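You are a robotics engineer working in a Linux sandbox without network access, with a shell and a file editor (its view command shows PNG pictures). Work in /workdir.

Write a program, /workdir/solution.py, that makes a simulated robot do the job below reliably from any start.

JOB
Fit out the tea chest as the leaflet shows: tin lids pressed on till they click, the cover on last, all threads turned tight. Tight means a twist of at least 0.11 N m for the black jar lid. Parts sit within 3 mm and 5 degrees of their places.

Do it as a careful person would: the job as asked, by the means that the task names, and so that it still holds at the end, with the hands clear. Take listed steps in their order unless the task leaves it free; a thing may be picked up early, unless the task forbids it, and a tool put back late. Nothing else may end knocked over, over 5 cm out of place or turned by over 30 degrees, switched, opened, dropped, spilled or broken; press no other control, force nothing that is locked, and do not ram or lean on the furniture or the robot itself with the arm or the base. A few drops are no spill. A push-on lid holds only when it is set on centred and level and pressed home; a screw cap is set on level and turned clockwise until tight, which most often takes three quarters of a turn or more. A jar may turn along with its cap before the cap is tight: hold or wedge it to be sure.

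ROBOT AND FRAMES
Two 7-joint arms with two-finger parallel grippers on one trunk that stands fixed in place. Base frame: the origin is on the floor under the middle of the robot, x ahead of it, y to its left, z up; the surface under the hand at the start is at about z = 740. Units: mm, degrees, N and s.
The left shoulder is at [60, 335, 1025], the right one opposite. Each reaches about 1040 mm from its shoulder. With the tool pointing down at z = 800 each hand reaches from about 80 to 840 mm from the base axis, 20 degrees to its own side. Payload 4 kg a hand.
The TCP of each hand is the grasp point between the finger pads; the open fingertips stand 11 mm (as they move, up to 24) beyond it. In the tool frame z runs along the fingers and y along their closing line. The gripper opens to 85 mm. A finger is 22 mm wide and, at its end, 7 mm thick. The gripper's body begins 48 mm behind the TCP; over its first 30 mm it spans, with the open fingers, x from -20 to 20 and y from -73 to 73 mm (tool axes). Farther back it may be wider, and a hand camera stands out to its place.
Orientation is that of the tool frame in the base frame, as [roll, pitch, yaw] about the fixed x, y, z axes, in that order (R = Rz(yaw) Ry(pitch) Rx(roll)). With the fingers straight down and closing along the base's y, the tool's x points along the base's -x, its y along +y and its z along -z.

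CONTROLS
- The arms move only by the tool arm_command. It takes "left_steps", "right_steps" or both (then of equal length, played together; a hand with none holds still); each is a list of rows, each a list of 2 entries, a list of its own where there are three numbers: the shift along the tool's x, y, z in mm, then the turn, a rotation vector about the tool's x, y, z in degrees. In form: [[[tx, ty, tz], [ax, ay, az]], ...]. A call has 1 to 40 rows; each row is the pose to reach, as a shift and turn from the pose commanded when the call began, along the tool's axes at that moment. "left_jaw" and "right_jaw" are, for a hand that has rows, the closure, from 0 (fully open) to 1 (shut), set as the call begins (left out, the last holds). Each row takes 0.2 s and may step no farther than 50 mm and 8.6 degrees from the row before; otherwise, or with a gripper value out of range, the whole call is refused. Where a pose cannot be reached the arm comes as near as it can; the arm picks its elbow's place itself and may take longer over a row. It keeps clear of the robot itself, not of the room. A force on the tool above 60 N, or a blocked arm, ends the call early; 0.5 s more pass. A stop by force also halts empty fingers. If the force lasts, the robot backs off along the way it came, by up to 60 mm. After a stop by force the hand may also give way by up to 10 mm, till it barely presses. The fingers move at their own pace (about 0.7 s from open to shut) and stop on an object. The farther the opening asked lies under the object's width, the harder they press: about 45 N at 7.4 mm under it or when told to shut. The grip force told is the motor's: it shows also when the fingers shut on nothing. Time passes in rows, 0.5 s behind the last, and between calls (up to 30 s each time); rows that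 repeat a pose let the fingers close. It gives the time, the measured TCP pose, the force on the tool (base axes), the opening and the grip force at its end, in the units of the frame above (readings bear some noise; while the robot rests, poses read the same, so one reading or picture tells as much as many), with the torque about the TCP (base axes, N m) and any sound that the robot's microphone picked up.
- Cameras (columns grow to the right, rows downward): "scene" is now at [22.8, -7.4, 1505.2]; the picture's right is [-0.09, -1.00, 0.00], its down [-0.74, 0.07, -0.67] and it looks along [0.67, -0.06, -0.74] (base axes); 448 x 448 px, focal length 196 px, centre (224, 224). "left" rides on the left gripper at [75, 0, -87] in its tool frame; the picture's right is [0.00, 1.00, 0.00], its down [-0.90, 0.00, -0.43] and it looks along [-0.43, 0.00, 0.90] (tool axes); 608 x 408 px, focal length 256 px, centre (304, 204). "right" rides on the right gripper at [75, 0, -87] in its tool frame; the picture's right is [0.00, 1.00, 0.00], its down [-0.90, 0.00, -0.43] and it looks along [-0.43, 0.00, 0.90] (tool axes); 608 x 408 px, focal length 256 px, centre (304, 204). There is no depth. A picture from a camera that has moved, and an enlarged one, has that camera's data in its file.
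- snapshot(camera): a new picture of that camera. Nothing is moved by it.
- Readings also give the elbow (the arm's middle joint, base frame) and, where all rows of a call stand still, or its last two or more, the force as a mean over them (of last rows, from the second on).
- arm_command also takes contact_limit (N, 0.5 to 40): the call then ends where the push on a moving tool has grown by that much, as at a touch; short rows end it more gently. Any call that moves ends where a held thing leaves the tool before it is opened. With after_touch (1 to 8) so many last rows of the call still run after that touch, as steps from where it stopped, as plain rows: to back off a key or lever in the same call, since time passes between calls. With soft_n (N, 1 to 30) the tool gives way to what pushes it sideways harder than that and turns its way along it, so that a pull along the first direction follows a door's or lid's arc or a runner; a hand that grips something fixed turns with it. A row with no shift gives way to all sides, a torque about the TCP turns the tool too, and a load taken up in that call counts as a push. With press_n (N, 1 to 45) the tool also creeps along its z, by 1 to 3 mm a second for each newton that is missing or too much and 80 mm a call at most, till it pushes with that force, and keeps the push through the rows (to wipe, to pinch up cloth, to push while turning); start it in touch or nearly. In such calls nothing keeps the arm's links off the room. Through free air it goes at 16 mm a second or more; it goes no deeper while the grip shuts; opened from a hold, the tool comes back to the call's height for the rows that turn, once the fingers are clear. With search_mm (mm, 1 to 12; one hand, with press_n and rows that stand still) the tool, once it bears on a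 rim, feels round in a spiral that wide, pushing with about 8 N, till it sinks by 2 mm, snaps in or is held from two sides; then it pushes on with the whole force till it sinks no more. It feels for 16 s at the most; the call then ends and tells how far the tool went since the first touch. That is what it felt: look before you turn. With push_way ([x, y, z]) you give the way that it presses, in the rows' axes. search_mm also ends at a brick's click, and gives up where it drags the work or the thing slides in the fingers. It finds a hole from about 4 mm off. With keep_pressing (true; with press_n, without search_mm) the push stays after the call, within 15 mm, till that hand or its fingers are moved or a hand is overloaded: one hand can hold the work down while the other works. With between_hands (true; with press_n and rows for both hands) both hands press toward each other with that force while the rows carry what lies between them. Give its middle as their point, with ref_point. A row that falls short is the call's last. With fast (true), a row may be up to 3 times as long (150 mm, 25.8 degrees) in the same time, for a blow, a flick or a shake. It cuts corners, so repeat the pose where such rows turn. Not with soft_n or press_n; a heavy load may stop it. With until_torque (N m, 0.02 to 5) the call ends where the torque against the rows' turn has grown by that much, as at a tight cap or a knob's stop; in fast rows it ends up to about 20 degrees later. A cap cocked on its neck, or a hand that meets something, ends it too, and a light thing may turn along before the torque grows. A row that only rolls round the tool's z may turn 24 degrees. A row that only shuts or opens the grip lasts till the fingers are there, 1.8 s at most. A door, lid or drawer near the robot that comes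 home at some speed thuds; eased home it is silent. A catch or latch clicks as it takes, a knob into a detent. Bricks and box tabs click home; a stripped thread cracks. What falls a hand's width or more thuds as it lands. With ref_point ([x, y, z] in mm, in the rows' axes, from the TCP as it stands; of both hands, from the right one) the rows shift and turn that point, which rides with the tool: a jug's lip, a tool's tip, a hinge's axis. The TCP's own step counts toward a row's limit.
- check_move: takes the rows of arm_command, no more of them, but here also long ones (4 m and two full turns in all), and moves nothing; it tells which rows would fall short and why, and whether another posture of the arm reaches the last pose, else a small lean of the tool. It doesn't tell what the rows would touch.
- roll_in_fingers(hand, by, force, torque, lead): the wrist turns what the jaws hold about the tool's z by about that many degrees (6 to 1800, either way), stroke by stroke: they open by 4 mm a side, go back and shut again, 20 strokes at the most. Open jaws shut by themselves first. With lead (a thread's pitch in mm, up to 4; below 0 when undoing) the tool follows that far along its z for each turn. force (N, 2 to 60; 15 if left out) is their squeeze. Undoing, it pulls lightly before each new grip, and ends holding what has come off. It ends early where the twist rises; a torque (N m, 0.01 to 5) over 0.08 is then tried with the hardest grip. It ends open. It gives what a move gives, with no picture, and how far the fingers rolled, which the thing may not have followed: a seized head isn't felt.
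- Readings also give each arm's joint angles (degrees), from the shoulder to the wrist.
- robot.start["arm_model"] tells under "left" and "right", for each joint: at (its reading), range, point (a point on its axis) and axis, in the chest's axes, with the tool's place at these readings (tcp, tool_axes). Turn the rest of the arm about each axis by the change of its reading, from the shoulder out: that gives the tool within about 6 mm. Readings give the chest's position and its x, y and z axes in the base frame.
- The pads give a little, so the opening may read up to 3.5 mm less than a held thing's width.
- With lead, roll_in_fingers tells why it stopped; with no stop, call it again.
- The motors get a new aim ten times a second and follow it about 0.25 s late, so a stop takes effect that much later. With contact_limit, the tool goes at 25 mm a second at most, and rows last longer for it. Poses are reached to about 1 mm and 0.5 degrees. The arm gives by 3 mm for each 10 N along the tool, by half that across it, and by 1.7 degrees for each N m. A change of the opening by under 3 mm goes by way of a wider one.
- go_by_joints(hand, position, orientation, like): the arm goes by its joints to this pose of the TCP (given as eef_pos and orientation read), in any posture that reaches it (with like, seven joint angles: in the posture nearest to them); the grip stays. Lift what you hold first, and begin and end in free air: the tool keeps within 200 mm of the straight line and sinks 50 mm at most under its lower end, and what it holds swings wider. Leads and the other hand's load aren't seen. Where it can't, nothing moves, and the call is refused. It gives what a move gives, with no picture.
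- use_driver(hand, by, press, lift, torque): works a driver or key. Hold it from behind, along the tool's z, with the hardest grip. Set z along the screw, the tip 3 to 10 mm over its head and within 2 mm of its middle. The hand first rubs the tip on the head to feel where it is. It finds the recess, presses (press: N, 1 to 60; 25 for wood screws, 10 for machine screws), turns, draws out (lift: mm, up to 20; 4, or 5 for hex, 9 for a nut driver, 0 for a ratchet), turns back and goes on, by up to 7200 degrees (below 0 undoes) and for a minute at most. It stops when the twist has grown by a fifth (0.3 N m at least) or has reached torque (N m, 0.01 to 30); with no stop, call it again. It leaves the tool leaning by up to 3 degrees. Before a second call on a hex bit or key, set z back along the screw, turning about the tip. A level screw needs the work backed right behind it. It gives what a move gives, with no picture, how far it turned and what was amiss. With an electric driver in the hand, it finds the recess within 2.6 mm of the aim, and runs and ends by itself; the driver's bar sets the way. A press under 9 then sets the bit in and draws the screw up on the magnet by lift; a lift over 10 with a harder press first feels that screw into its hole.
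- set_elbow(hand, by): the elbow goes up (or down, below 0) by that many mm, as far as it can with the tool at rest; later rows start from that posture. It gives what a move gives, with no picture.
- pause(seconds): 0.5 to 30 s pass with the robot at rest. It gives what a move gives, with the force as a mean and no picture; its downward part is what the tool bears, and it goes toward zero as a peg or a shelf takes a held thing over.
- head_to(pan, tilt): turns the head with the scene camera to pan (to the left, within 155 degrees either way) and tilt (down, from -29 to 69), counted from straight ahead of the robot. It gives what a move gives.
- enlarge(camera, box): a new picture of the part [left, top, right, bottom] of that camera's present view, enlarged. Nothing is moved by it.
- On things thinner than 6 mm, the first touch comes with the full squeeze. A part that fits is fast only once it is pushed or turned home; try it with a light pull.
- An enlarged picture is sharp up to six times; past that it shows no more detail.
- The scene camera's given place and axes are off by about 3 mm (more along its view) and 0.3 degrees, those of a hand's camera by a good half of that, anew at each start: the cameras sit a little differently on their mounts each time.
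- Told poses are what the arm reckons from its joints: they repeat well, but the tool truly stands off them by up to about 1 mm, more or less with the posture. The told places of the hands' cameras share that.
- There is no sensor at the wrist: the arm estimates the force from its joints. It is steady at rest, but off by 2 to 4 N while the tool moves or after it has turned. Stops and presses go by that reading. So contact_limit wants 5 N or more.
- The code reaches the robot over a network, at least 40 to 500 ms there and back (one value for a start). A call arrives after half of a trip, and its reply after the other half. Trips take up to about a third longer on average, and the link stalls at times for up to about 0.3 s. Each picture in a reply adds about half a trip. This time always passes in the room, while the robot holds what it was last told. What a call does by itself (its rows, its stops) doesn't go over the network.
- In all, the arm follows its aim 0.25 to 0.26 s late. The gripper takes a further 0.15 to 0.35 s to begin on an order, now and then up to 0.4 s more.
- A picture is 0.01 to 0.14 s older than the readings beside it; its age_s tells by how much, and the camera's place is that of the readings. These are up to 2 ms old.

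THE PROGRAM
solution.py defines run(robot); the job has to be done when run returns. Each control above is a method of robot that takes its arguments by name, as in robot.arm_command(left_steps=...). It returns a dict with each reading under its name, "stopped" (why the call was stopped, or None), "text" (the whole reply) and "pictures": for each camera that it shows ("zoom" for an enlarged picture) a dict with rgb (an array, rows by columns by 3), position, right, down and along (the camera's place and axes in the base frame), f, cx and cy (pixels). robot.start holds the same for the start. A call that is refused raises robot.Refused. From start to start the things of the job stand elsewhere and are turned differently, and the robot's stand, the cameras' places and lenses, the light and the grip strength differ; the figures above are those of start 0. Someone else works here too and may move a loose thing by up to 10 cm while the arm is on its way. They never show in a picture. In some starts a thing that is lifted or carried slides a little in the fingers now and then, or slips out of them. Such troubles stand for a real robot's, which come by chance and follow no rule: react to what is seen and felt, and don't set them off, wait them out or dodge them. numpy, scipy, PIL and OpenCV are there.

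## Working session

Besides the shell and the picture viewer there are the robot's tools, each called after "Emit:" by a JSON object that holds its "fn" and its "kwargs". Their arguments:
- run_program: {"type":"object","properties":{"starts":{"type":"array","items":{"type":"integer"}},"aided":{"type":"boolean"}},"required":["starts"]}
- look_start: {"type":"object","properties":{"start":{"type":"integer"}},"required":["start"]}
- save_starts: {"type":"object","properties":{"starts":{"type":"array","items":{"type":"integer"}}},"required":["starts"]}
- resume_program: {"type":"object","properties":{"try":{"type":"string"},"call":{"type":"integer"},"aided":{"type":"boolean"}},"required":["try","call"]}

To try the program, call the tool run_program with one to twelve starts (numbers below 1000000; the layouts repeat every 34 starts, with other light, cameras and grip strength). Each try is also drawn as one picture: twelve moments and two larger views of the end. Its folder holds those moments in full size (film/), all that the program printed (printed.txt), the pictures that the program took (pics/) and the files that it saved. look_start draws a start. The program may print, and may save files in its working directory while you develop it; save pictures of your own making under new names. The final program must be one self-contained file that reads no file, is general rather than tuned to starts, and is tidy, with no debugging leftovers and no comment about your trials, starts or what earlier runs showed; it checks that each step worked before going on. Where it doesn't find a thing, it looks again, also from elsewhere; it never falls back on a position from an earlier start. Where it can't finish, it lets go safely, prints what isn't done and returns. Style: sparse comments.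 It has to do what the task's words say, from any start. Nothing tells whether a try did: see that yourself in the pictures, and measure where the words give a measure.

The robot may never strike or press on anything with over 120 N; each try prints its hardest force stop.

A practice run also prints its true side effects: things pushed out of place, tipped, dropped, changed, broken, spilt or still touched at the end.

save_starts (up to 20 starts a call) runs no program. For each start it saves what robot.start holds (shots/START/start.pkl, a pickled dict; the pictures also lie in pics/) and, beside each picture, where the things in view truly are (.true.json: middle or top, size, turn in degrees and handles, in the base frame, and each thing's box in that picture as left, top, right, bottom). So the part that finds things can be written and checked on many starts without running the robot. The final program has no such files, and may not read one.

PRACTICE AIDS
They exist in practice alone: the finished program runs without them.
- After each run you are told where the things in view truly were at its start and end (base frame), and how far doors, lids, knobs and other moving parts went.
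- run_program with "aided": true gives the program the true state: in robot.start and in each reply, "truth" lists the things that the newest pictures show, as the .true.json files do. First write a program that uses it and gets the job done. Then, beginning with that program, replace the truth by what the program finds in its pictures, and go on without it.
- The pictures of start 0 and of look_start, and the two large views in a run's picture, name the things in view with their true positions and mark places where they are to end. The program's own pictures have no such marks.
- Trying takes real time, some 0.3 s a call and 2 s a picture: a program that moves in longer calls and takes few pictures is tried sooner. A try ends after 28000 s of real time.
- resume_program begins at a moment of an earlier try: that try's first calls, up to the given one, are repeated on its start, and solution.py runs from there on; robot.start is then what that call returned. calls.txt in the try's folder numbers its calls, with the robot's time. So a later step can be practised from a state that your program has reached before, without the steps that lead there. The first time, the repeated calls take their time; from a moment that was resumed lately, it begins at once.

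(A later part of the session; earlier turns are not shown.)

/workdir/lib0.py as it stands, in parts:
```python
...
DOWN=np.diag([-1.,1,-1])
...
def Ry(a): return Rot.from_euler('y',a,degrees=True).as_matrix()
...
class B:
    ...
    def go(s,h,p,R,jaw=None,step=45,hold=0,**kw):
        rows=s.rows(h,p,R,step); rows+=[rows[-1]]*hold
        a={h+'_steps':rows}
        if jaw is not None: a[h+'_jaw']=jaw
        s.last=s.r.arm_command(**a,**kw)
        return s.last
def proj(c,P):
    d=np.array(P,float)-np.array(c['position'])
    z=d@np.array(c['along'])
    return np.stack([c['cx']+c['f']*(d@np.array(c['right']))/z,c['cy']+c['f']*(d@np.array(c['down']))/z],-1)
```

```bash
cd /workdir; cat > tmp/mont.py <<'E'
import sys,glob
from PIL import Image,ImageDraw
def mont(files,out,cols=4,scale=1.0,label=True):
    ims=[Image.open(f).convert('RGB') if isinstance(f,str) else f for f in files]
    w=int(max(i.width for i in ims)*scale);h=int(max(i.height for i in ims)*scale)
    W=Image.new('RGB',(cols*w,((len(ims)+cols-1)//cols)*h))
    for k,i in enumerate(ims):
        i=i.resize((int(i.width*scale),int(i.height*scale)),Image.LANCZOS)
        if label and isinstance(files[k],str): ImageDraw.Draw(i).text((2,2),files[k].replace('runs/','').replace('pics/',''),fill=(255,255,0))
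        W.paste(i,((k%cols)*w,(k//cols)*h))
    W.save(out)
if __name__=='__main__':
    mont(sys.argv[4:],sys.argv[1],int(sys.argv[2]),float(sys.argv[3]))
E
python3 tmp/mont.py tmp/m.png 4 1 runs/003_*/pics/*zoom.png
```

```text
(no output)
```

View /workdir/tmp/m.png

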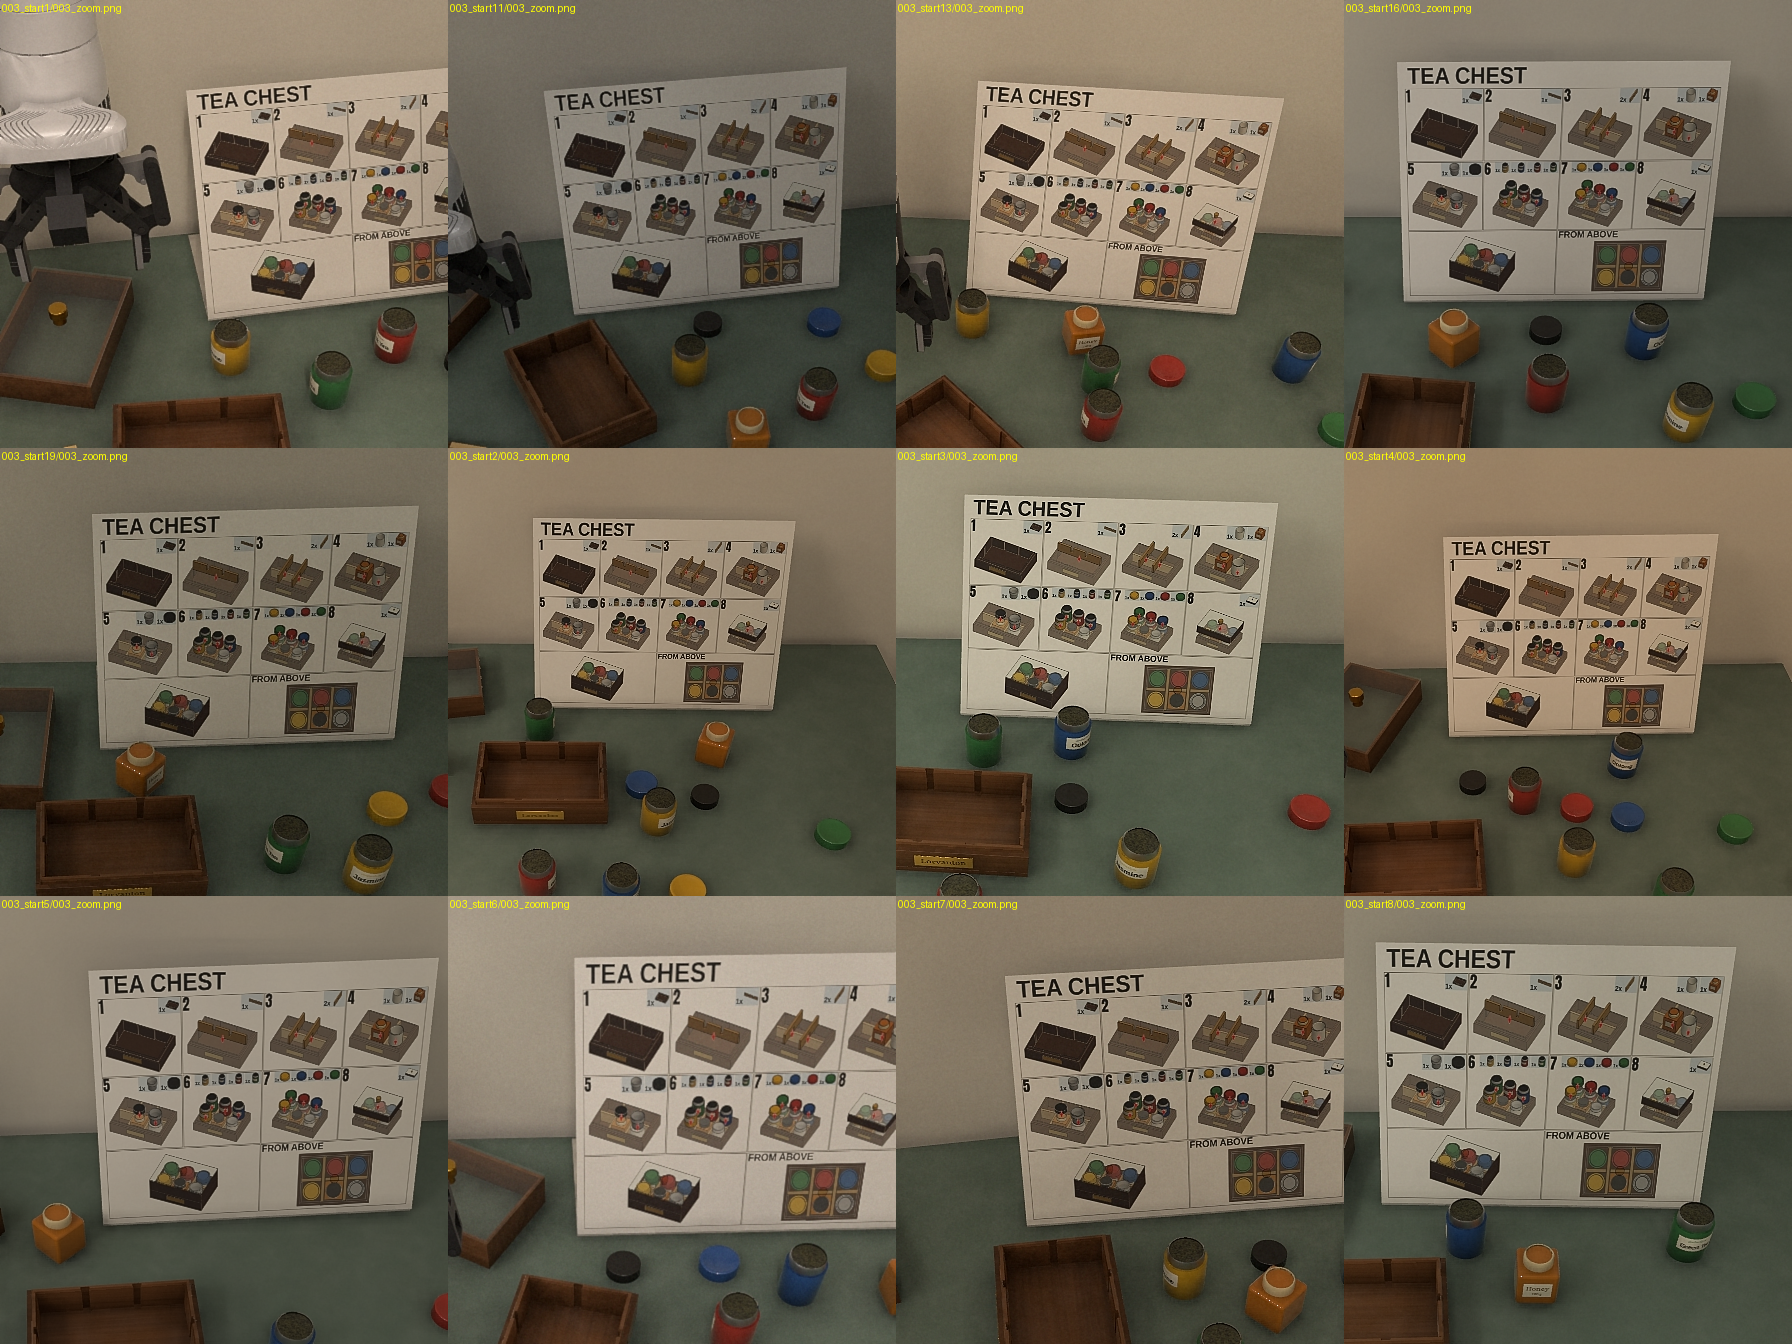

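```bash
cd /workdir; cat lib0.py > solution.py; cat >> solution.py <<'E'
def zoom(robot,h,c,P,w):
    u,v=proj(c,P); hh=w*408/608
    return robot.enlarge(camera=h,box=[max(0,int(u-w/2)),max(0,int(v-hh/2)),min(608,int(u+w/2)),min(408,int(v+hh/2))])
def run(robot):
    b=B(robot)
    b.go('right',[690,-150,950],Ry(-48)@DOWN)
    c=robot.snapshot(camera='right')['pictures']['right']
    for v in (30,110,190):
        for u in (140,290):
            robot.enlarge(camera='right',box=[u,v,u+180,v+120])
    b.go('right',[400,-230,860],DOWN)
    c=robot.snapshot(camera='right')['pictures']['right']
    zoom(robot,'right',c,[464,-179,775],170)
    zoom(robot,'right',c,[514,-273,775],150)
    b.go('right',[400,-230,960],DOWN)
    b.go('right',[640,-100,900],DOWN)
    c=robot.snapshot(camera='right')['pictures']['right']
    zoom(robot,'right',c,[693,-165,750],110)
    zoom(robot,'right',c,[765,-10,750],110)
    b.go('right',[450,-300,1000],DOWN)
    b.go('left',[440,300,860],DOWN)
    c=robot.snapshot(camera='left')['pictures']['left']
    zoom(robot,'left',c,[538,306,765],240)
    b.go('left',[440,300,920],DOWN)
    b.go('left',[600,400,880],DOWN)
    c=robot.snapshot(camera='left')['pictures']['left']
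    zoom(robot,'left',c,[610,468,770],140)
    zoom(robot,'left',c,[700,329,770],110)
    b.go('left',[780,200,900],DOWN)
    c=robot.snapshot(camera='left')['pictures']['left']
    zoom(robot,'left',c,[904,188,770],240)
    b.go('left',[480,83,880],DOWN)
    c=robot.snapshot(camera='left')['pictures']['left']
    zoom(robot,'left',c,[572,83,770],280)
    zoom(robot,'left',c,[520,140,770],140)
E
```

```text
(no output)
```

Emit:
{"fn": "run_program", "kwargs": {"starts": [4], "aided": true}}

```text
start 4: the program ran to its end; ended at 39 s after 33 calls; force stops 0; side effects: none; picture: runs/004_start4/film.png
truly, at the start (base frame, mm): tea chest middle [572.0, 83.0, 764.0], turned -88.0 degrees; long divider middle [577.0, 291.0, 767.0], turned -111.0 degrees; short divider middle [538.0, 306.0, 767.0], turned -111.0 degrees; short divider middle [499.0, 321.0, 767.0], turned -111.0 degrees; green tea tin middle [514.0, -273.0, 770.0], turned 50.0 degrees; red tea tin middle [710.0, -83.0, 770.0], turned 165.0 degrees; blue tea tin middle [785.0, -250.0, 770.0], turned -112.0 degrees; yellow tea tin middle [588.0, -149.0, 770.0], turned 116.0 degrees; honey jar middle [464.0, -179.0, 770.0], turned 143.0 degrees; drip cup middle [610.0, 468.0, 765.0], turned 92.0 degrees; strainer basket middle [700.0, 329.0, 762.0], turned -63.0 degrees; chest cover middle [904.0, 188.0, 774.0], turned -23.0 degrees; green tin lid middle [645.0, -400.0, 747.0], turned 43.0 degrees; red tin lid middle [693.0, -165.0, 747.0], turned 0.0 degrees; blue tin lid middle [673.0, -241.0, 747.0], turned 154.0 degrees; yellow tin lid middle [544.0, -488.0, 747.0], turned -176.0 degrees
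truly, at the end (base frame, mm): tea chest middle [572.0, 83.0, 764.0], turned -88.0 degrees; long divider middle [577.0, 291.0, 767.0], turned -111.0 degrees; short divider middle [538.0, 306.0, 767.0], turned -111.0 degrees; short divider middle [499.0, 321.0, 767.0], turned -111.0 degrees; green tea tin middle [514.0, -273.0, 770.0], turned 50.0 degrees; red tea tin middle [710.0, -83.0, 770.0], turned 165.0 degrees; blue tea tin middle [785.0, -250.0, 770.0], turned -112.0 degrees; yellow tea tin middle [588.0, -149.0, 770.0], turned 116.0 degrees; honey jar middle [464.0, -179.0, 770.0], turned 143.0 degrees; drip cup middle [610.0, 468.0, 765.0], turned 92.0 degrees; strainer basket middle [700.0, 329.0, 762.0], turned -63.0 degrees; chest cover middle [904.0, 188.0, 774.0], turned -23.0 degrees; green tin lid middle [645.0, -400.0, 747.0], turned 43.0 degrees; red tin lid middle [693.0, -165.0, 747.0], turned 0.0 degrees; blue tin lid middle [673.0, -241.0, 747.0], turned 154.0 degrees; yellow tin lid middle [544.0, -488.0, 747.0], turned -176.0 degrees
```

```bash
cd /workdir; ls runs/004_start4/pics | grep png | tr '\n' ' '; python3 - <<'E'
import sys; sys.path.insert(0,'tmp')
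from mont import mont
from PIL import Image
d='runs/004_start4/pics/'
mont([Image.open(d+f'00{k}_zoom.png').rotate(180) for k in (8,7,6,5,4,3)],'tmp/m.png',2)
import glob
mont([f for f in sorted(glob.glob(d+'*.png')) if int(f.split('/')[-1][:3])>8],'tmp/m2.png',3)
E
```

```text
000_left.png 000_right.png 000_scene.png 002_right.png 003_zoom.png 004_zoom.png 005_zoom.png 007_zoom.png 008_zoom.png 009_zoom.png 011_right.png 013_zoom.png 014_zoom.png 018_right.png 019_zoom.png 020_zoom.png 024_left.png 025_zoom.png 028_left.png 029_zoom.png 031_zoom.png 033_left.png 034_zoom.png 037_left.png 038_zoom.png 039_zoom.png Traceback (most recent call last):
  File "<stdin>", line 5, in <module>
    fp = builtins.open(filename, "rb")
FileNotFoundError: [Errno 2] No such file or directory: 'runs/004_start4/pics/006_zoom.png'
```

View /workdir/tmp/m.png

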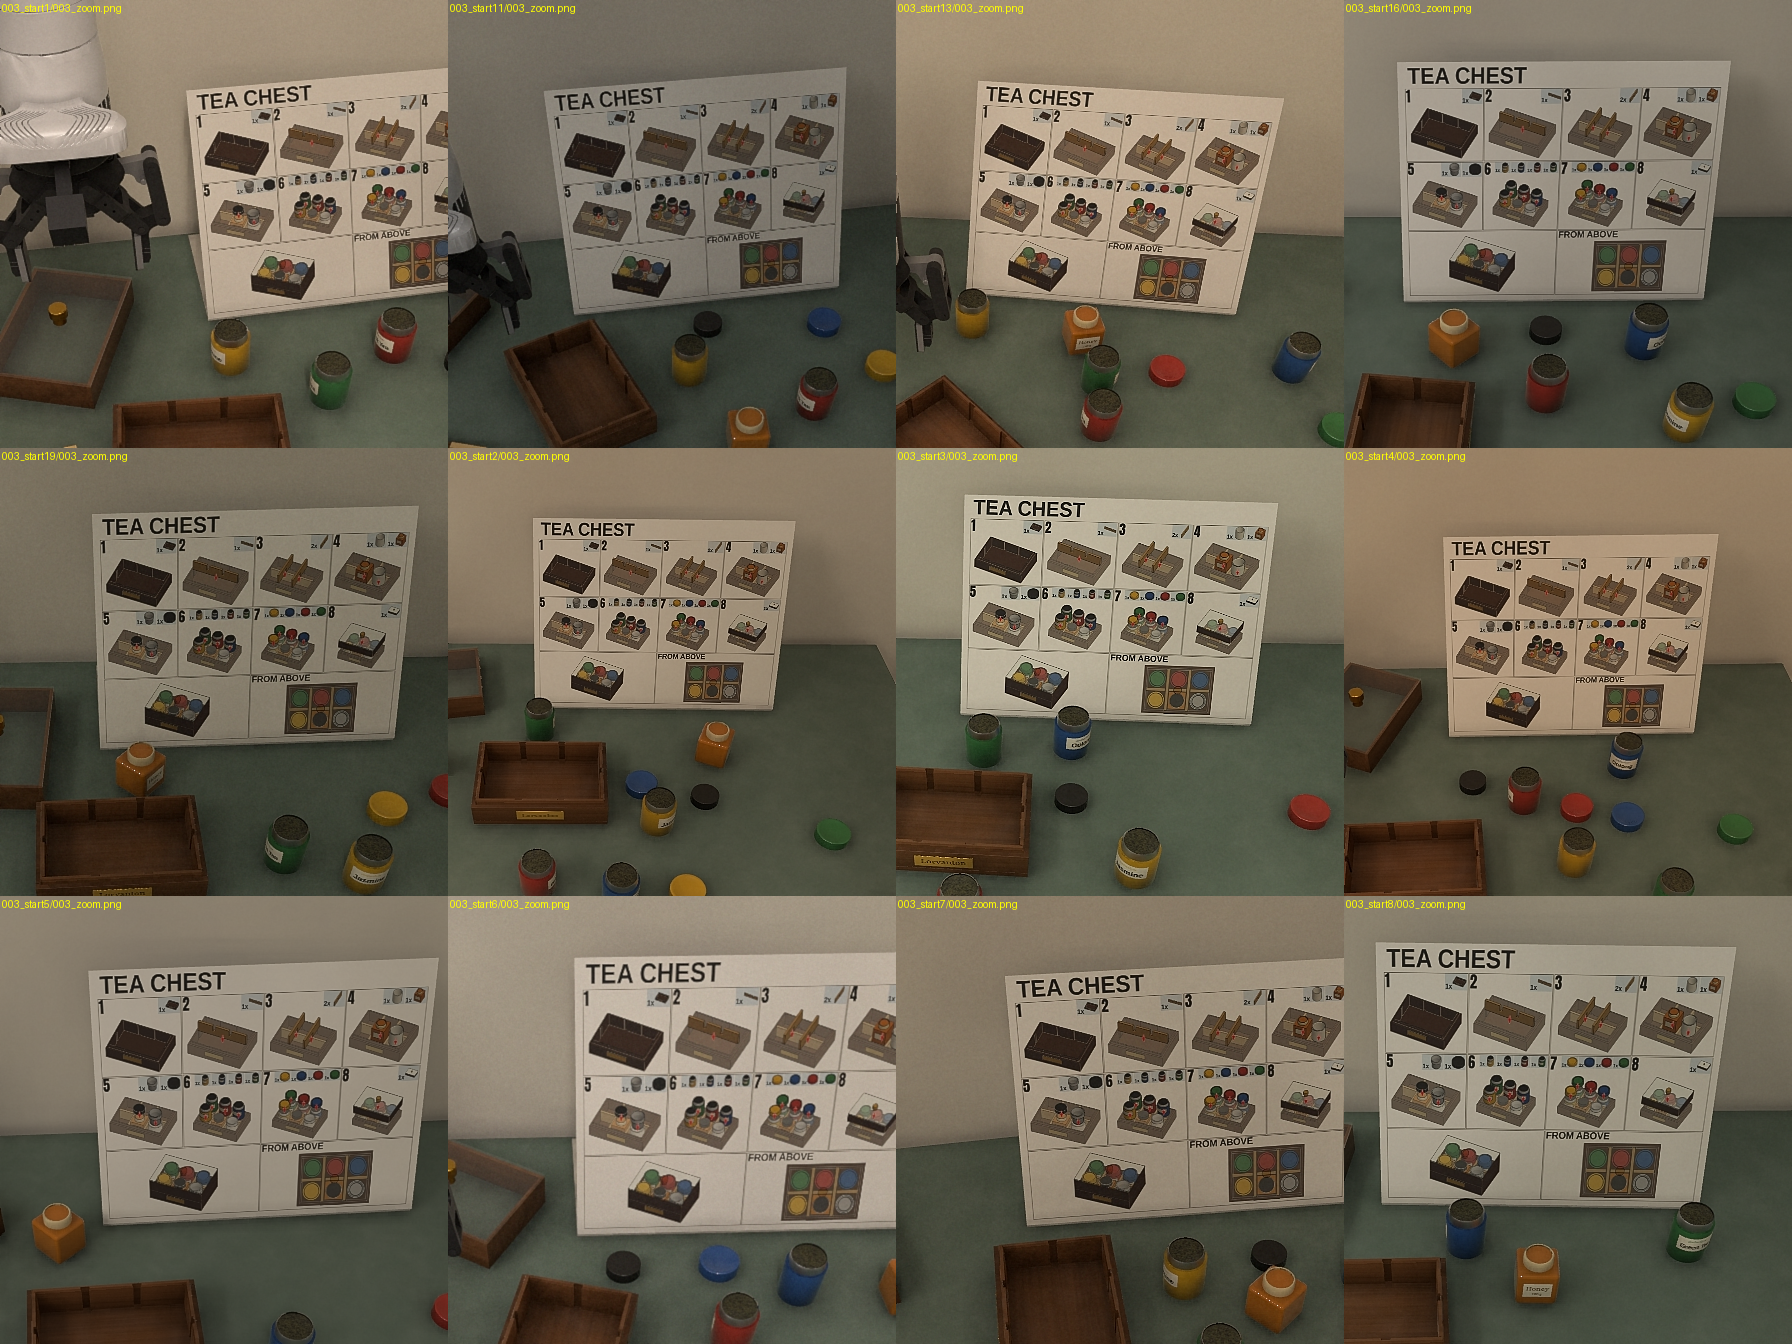

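View /workdir/tmp/m2.png

```text
The path /workdir/tmp/m2.png does not exist. Please provide a valid path.
```

```bash
cd /workdir; python3 - <<'E'
import sys; sys.path.insert(0,'tmp')
from mont import mont
from PIL import Image
d='runs/004_start4/pics/'
mont([Image.open(d+f'00{k}_zoom.png').rotate(180) for k in (9,8,7,5,4,3)],'tmp/m.png',2)
import glob
mont([f for f in sorted(glob.glob(d+'*zoom.png')) if int(f.split('/')[-1][:3])>9]+[d+'011_right.png',d+'002_right.png'],'tmp/m2.png',3)
E
```

```text
(no output)
```

View /workdir/tmp/m.png

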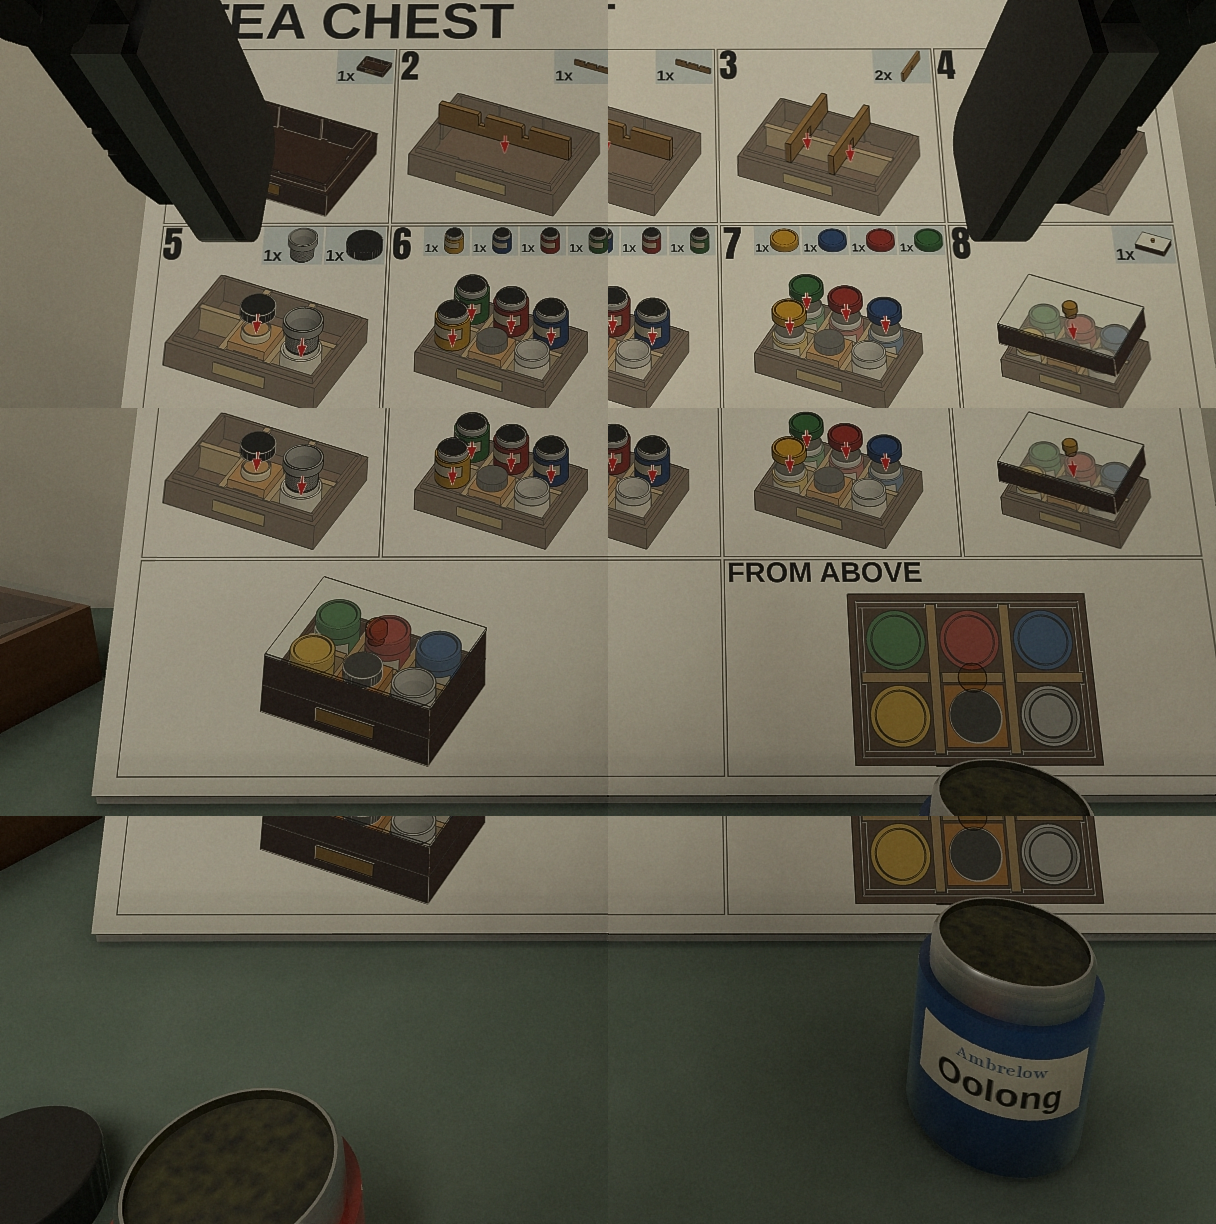

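View /workdir/tmp/m2.png

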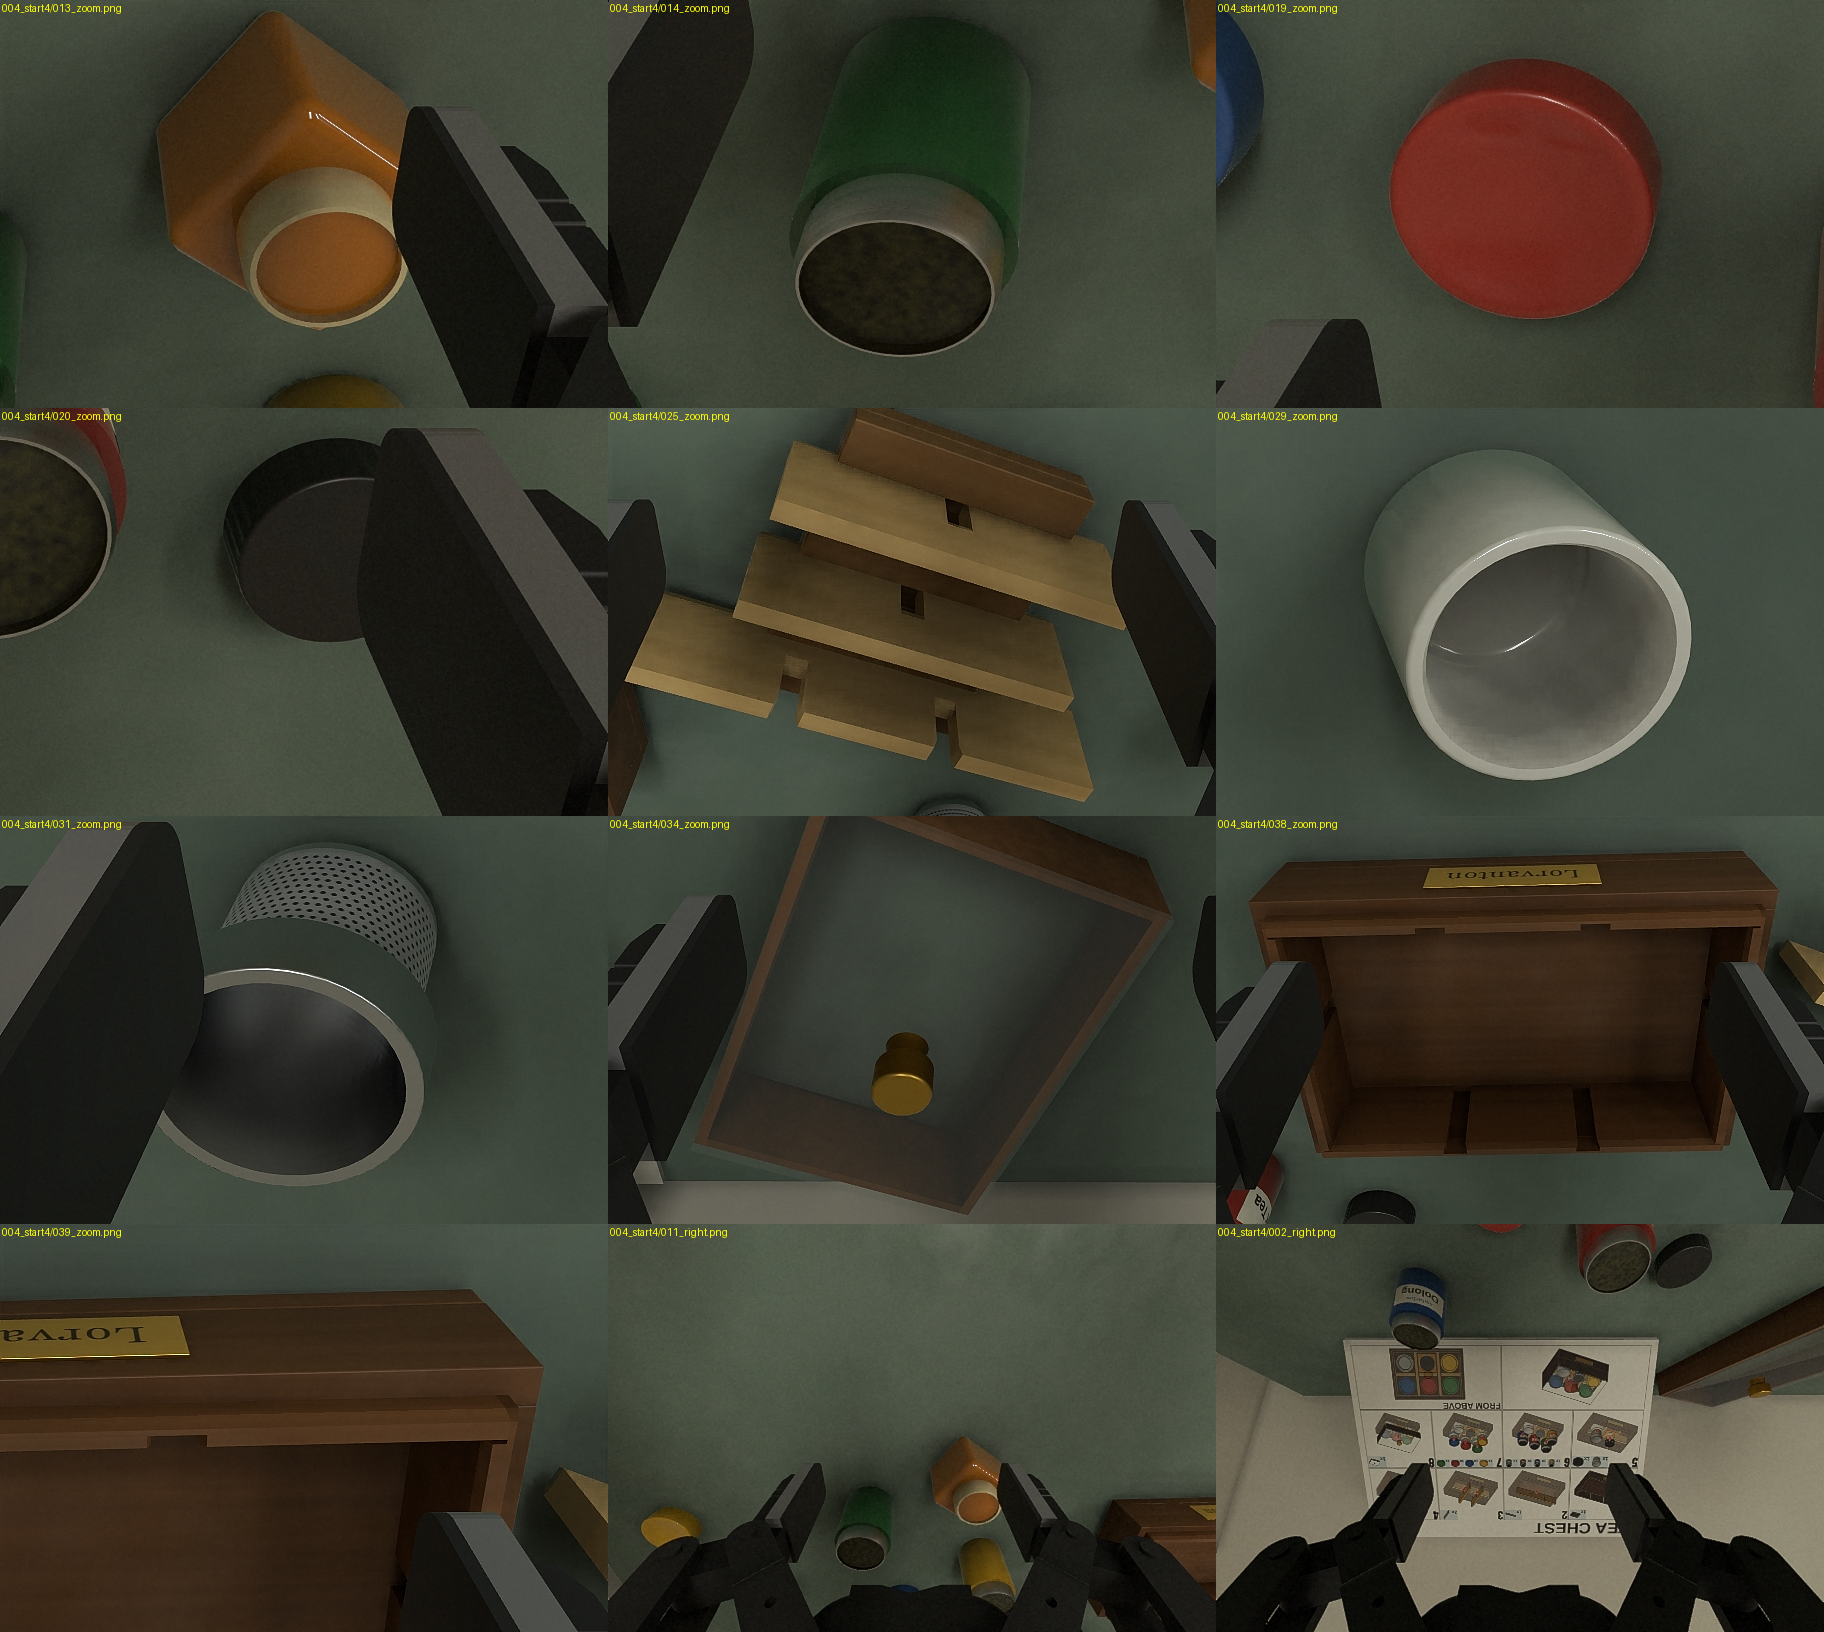

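```bash
cd /workdir; cat > lib0.py <<'E'
import numpy as np, math, pickle, time
from scipy.spatial.transform import Rotation as Rot
DOWN=np.diag([-1.,1,-1])
def Rz(a): return Rot.from_euler('z',a,degrees=True).as_matrix()
def Ry(a): return Rot.from_euler('y',a,degrees=True).as_matrix()
def Rx(a): return Rot.from_euler('x',a,degrees=True).as_matrix()
def wrap(a): return (a+180)%360-180
SH={'left':np.array([60,330.]),'right':np.array([60,-330.])}
def proj(c,P):
    d=np.array(P,float)-np.array(c['position'])
    z=d@np.array(c['along'])
    return np.stack([c['cx']+c['f']*(d@np.array(c['right']))/z,c['cy']+c['f']*(d@np.array(c['down']))/z],-1)
class B:
    def __init__(s,robot):
        s.r=robot; s.last=robot.start; s.cmd={}; s.f=open('log.txt','w'); s.shots=[]; s.truth={}
        for h in SH: s.sync(h)
        s.upd(robot.start)
    def upd(s,r):
        k=0
        for t in r.get('truth') or []:
            n=t['name']
            if n=='short divider': n+=str(k); k+=1
            s.truth[n]=t
    def log(s,*a): print(*a,file=s.f,flush=True)
    def pose(s,h):
        return np.array(s.last[h+'_eef_pos'],float),Rot.from_euler('xyz',s.last[h+'_orientation'],degrees=True).as_matrix()
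    def yaw(s,h):
        p,R=s.pose(h); M=R@DOWN; psi=math.degrees(math.atan2(M[1,0]-M[0,1],M[0,0]+M[1,1]))
        d=p[:2]-SH[h]; az=math.degrees(math.atan2(d[1],d[0])); q7=s.last[h+'_joint angles'][6]
        g=az+180+(q7 if h=='right' else -q7)
        return g+wrap(psi-g)
    def sync(s,h):
        p,R=s.pose(h); s.cmd[h]=(p,R,s.yaw(h))
    def brief(s,h,tag=''):
        r=s.last
        extra=[l for l in r['text'].split('\n') if not l.startswith(('clock','left_','right_','chest ','head pan'))]
        s.log(tag,'t',r['clock'],h,r[h+'_eef_pos'],r[h+'_orientation'],'F',r[h+'_force'],'T',r[h+'_torque'],'w',r[h+'_width'],r[h+'_finger_force'],'q',np.round(r[h+'_joint angles']).astype(int).tolist(),r['stopped'],extra)
    def go(s,h,p,psi=None,jaw=None,step=40,astep=8,hold=0,tilt=0,tag='',**kw):
        p0,R0,y0=s.cmd[h]
        p=np.array([p0[i] if p[i] is None else p[i] for i in range(3)],float)
        if psi is None: psi=y0
        R=Rz(psi)@Ry(tilt)@DOWN
        L0=Rot.from_matrix(Rz(-y0)@R0@DOWN).as_rotvec(); L1=np.array([0,math.radians(tilt),0])
        n=max(1,math.ceil(np.linalg.norm(p-p0)/step),math.ceil(math.hypot(psi-y0,math.degrees(np.linalg.norm(L1-L0)))/astep))
        W=[(p0+(p-p0)*k/n,Rz(y0+(psi-y0)*k/n)@Rot.from_rotvec(L0+(L1-L0)*k/n).as_matrix()@DOWN) for k in range(1,n+1)]
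        W+=[W[-1]]*hold
        while W:
            w,W=W[:40],W[40:]
            rows=[[(R0.T@(a-p0)).tolist(),Rot.from_matrix(R0.T@b).as_rotvec(degrees=True).tolist()] for a,b in w]
            a={h+'_steps':rows}
            if jaw is not None: a[h+'_jaw']=float(np.clip(1-jaw/85,0,1))
            s.last=s.r.arm_command(**a,**kw)
            p0,R0=w[-1]
            if s.last['stopped']: break
        s.cmd[h]=(p,R,psi)
        if s.last['stopped'] or 'press_n' in kw or 'soft_n' in kw: s.sync(h)
        s.brief(h,tag+str(np.round(p,1).tolist())+' %.1f'%psi)
        return s.last
    def snap(s,h,tag='',box=None):
        r=s.r.snapshot(camera=h) if box is None else s.r.enlarge(camera=h,box=box)
        c=r['pictures'][h if box is None else 'zoom']; s.upd(r)
        s.shots.append(dict(tag=tag,cam=h,pic=c,box=box,last={k:v for k,v in s.last.items() if k not in('pictures',)},truth=r.get('truth'),keys=list(r.keys())))
        return c
    def zoom(s,h,c,P,w,tag=''):
        u,v=proj(c,P); hh=w*408/608
        u=np.clip(u,w/2,608-w/2); v=np.clip(v,hh/2,408-hh/2)
        return s.snap(h,tag,[int(u-w/2),int(v-hh/2),int(u+w/2),int(v+hh/2)])
    def save(s): pickle.dump(s.shots,open('shots.pkl','wb'))
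E
cat lib0.py > solution.py; cat >> solution.py <<'E'
def view(b,h,P,psi,up,w,back=0,tag=''):
    p=np.array(P,float)+Rz(psi)@[-back,0,up]
    b.go(h,p,psi,hold=2)
    c=b.snap(h,tag)
    b.zoom(h,c,P,w,tag)
def run(robot):
    b=B(robot)
    try:
        b.go('right',[400,-400,1000],180)
        for psi in (0,60,120,180,240,300):
            view(b,'left',[572,83,780],psi,110,330,-25,'chest')
        for psi in (270,180,90,0):
            view(b,'left',[572,83,780],psi,200,240,-10,'chest')
        for n,P,w in (('rack',[538,306,780],330),('cup',[610,468,780],140),('strainer',[700,329,780],140),('cover',[904,188,790],330)):
            for psi in ((30,150,270) if n!='cover' else (10,60,310)):
                view(b,'left',P,psi,100,w,-10 if w>200 else 0,n)
        b.go('left',[400,150,900],180)
        for w in (85,60,50,40,20,8,0):
            b.go('left',[400,150,772],180,jaw=w,hold=4)
            b.snap('left','fingers%d'%w)
            b.snap('left','fingers%d'%w,[164,200,444,388])
            b.go('left',[400,150,745],180,step=1.5,contact_limit=5)
            b.last=robot.pause(seconds=0.5); b.brief('left','pause')
            b.go('left',[400,150,772],180)
        b.go('left',[400,450,1000],180)
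        for psi in (60,150,240,330):
            view(b,'right',[572,83,780],psi,110,330,-25,'chest')
        for n,P,w in (('cap',[765,-10,750],120),('lid',[645,-400,750],120),('tin',[514,-273,780],150),('jar',[464,-179,780],170)):
            b.go('right',[None,None,900])
            b.go('right',[P[0],P[1],900],300)
            for psi in ((300,180,60) if n!='cap' else (330,60)):
                b.go('right',[None,None,900],psi)
                view(b,'right',P,psi,100,w,0,n)
    finally: b.save()
E
```

```text
(no output)
```

Emit:
{"fn": "run_program", "kwargs": {"starts": [4], "aided": true}}

```text
start 4: the program ran to its end; ended at 314 s after 175 calls; force stops 0; side effects: none; picture: runs/005_start4/film.png
truly, at the start (base frame, mm): tea chest middle [572.0, 83.0, 764.0], turned -88.0 degrees; long divider middle [577.0, 291.0, 767.0], turned -111.0 degrees; short divider middle [538.0, 306.0, 767.0], turned -111.0 degrees; short divider middle [499.0, 321.0, 767.0], turned -111.0 degrees; green tea tin middle [514.0, -273.0, 770.0], turned 50.0 degrees; red tea tin middle [710.0, -83.0, 770.0], turned 165.0 degrees; blue tea tin middle [785.0, -250.0, 770.0], turned -112.0 degrees; yellow tea tin middle [588.0, -149.0, 770.0], turned 116.0 degrees; honey jar middle [464.0, -179.0, 770.0], turned 143.0 degrees; drip cup middle [610.0, 468.0, 765.0], turned 92.0 degrees; strainer basket middle [700.0, 329.0, 762.0], turned -63.0 degrees; chest cover middle [904.0, 188.0, 774.0], turned -23.0 degrees; green tin lid middle [645.0, -400.0, 747.0], turned 43.0 degrees; red tin lid middle [693.0, -165.0, 747.0], turned 0.0 degrees; blue tin lid middle [673.0, -241.0, 747.0], turned 154.0 degrees; yellow tin lid middle [544.0, -488.0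, 747.0], turned -176.0 degrees
truly, at the end (base frame, mm): tea chest middle [572.0, 83.0, 764.0], turned -88.0 degrees; long divider middle [577.0, 291.0, 767.0], turned -111.0 degrees; short divider middle [538.0, 306.0, 767.0], turned -111.0 degrees; short divider middle [499.0, 321.0, 767.0], turned -111.0 degrees; green tea tin middle [514.0, -273.0, 770.0], turned 50.0 degrees; red tea tin middle [710.0, -83.0, 770.0], turned 165.0 degrees; blue tea tin middle [785.0, -250.0, 770.0], turned -112.0 degrees; yellow tea tin middle [588.0, -149.0, 770.0], turned 116.0 degrees; honey jar middle [464.0, -179.0, 770.0], turned 143.0 degrees; drip cup middle [610.0, 468.0, 765.0], turned 92.0 degrees; strainer basket middle [700.0, 329.0, 762.0], turned -63.0 degrees; chest cover middle [904.0, 188.0, 774.0], turned -23.0 degrees; red tin lid middle [693.0, -165.0, 747.0], turned 0.0 degrees; blue tin lid middle [673.0, -241.0, 747.0], turned 154.0 degrees; yellow tin lid middle [544.0, -488.0, 747.0], turned -176.0 degrees; black jar lid middle [752.0, -4.0, 747.0], turned -45.0 degrees
```

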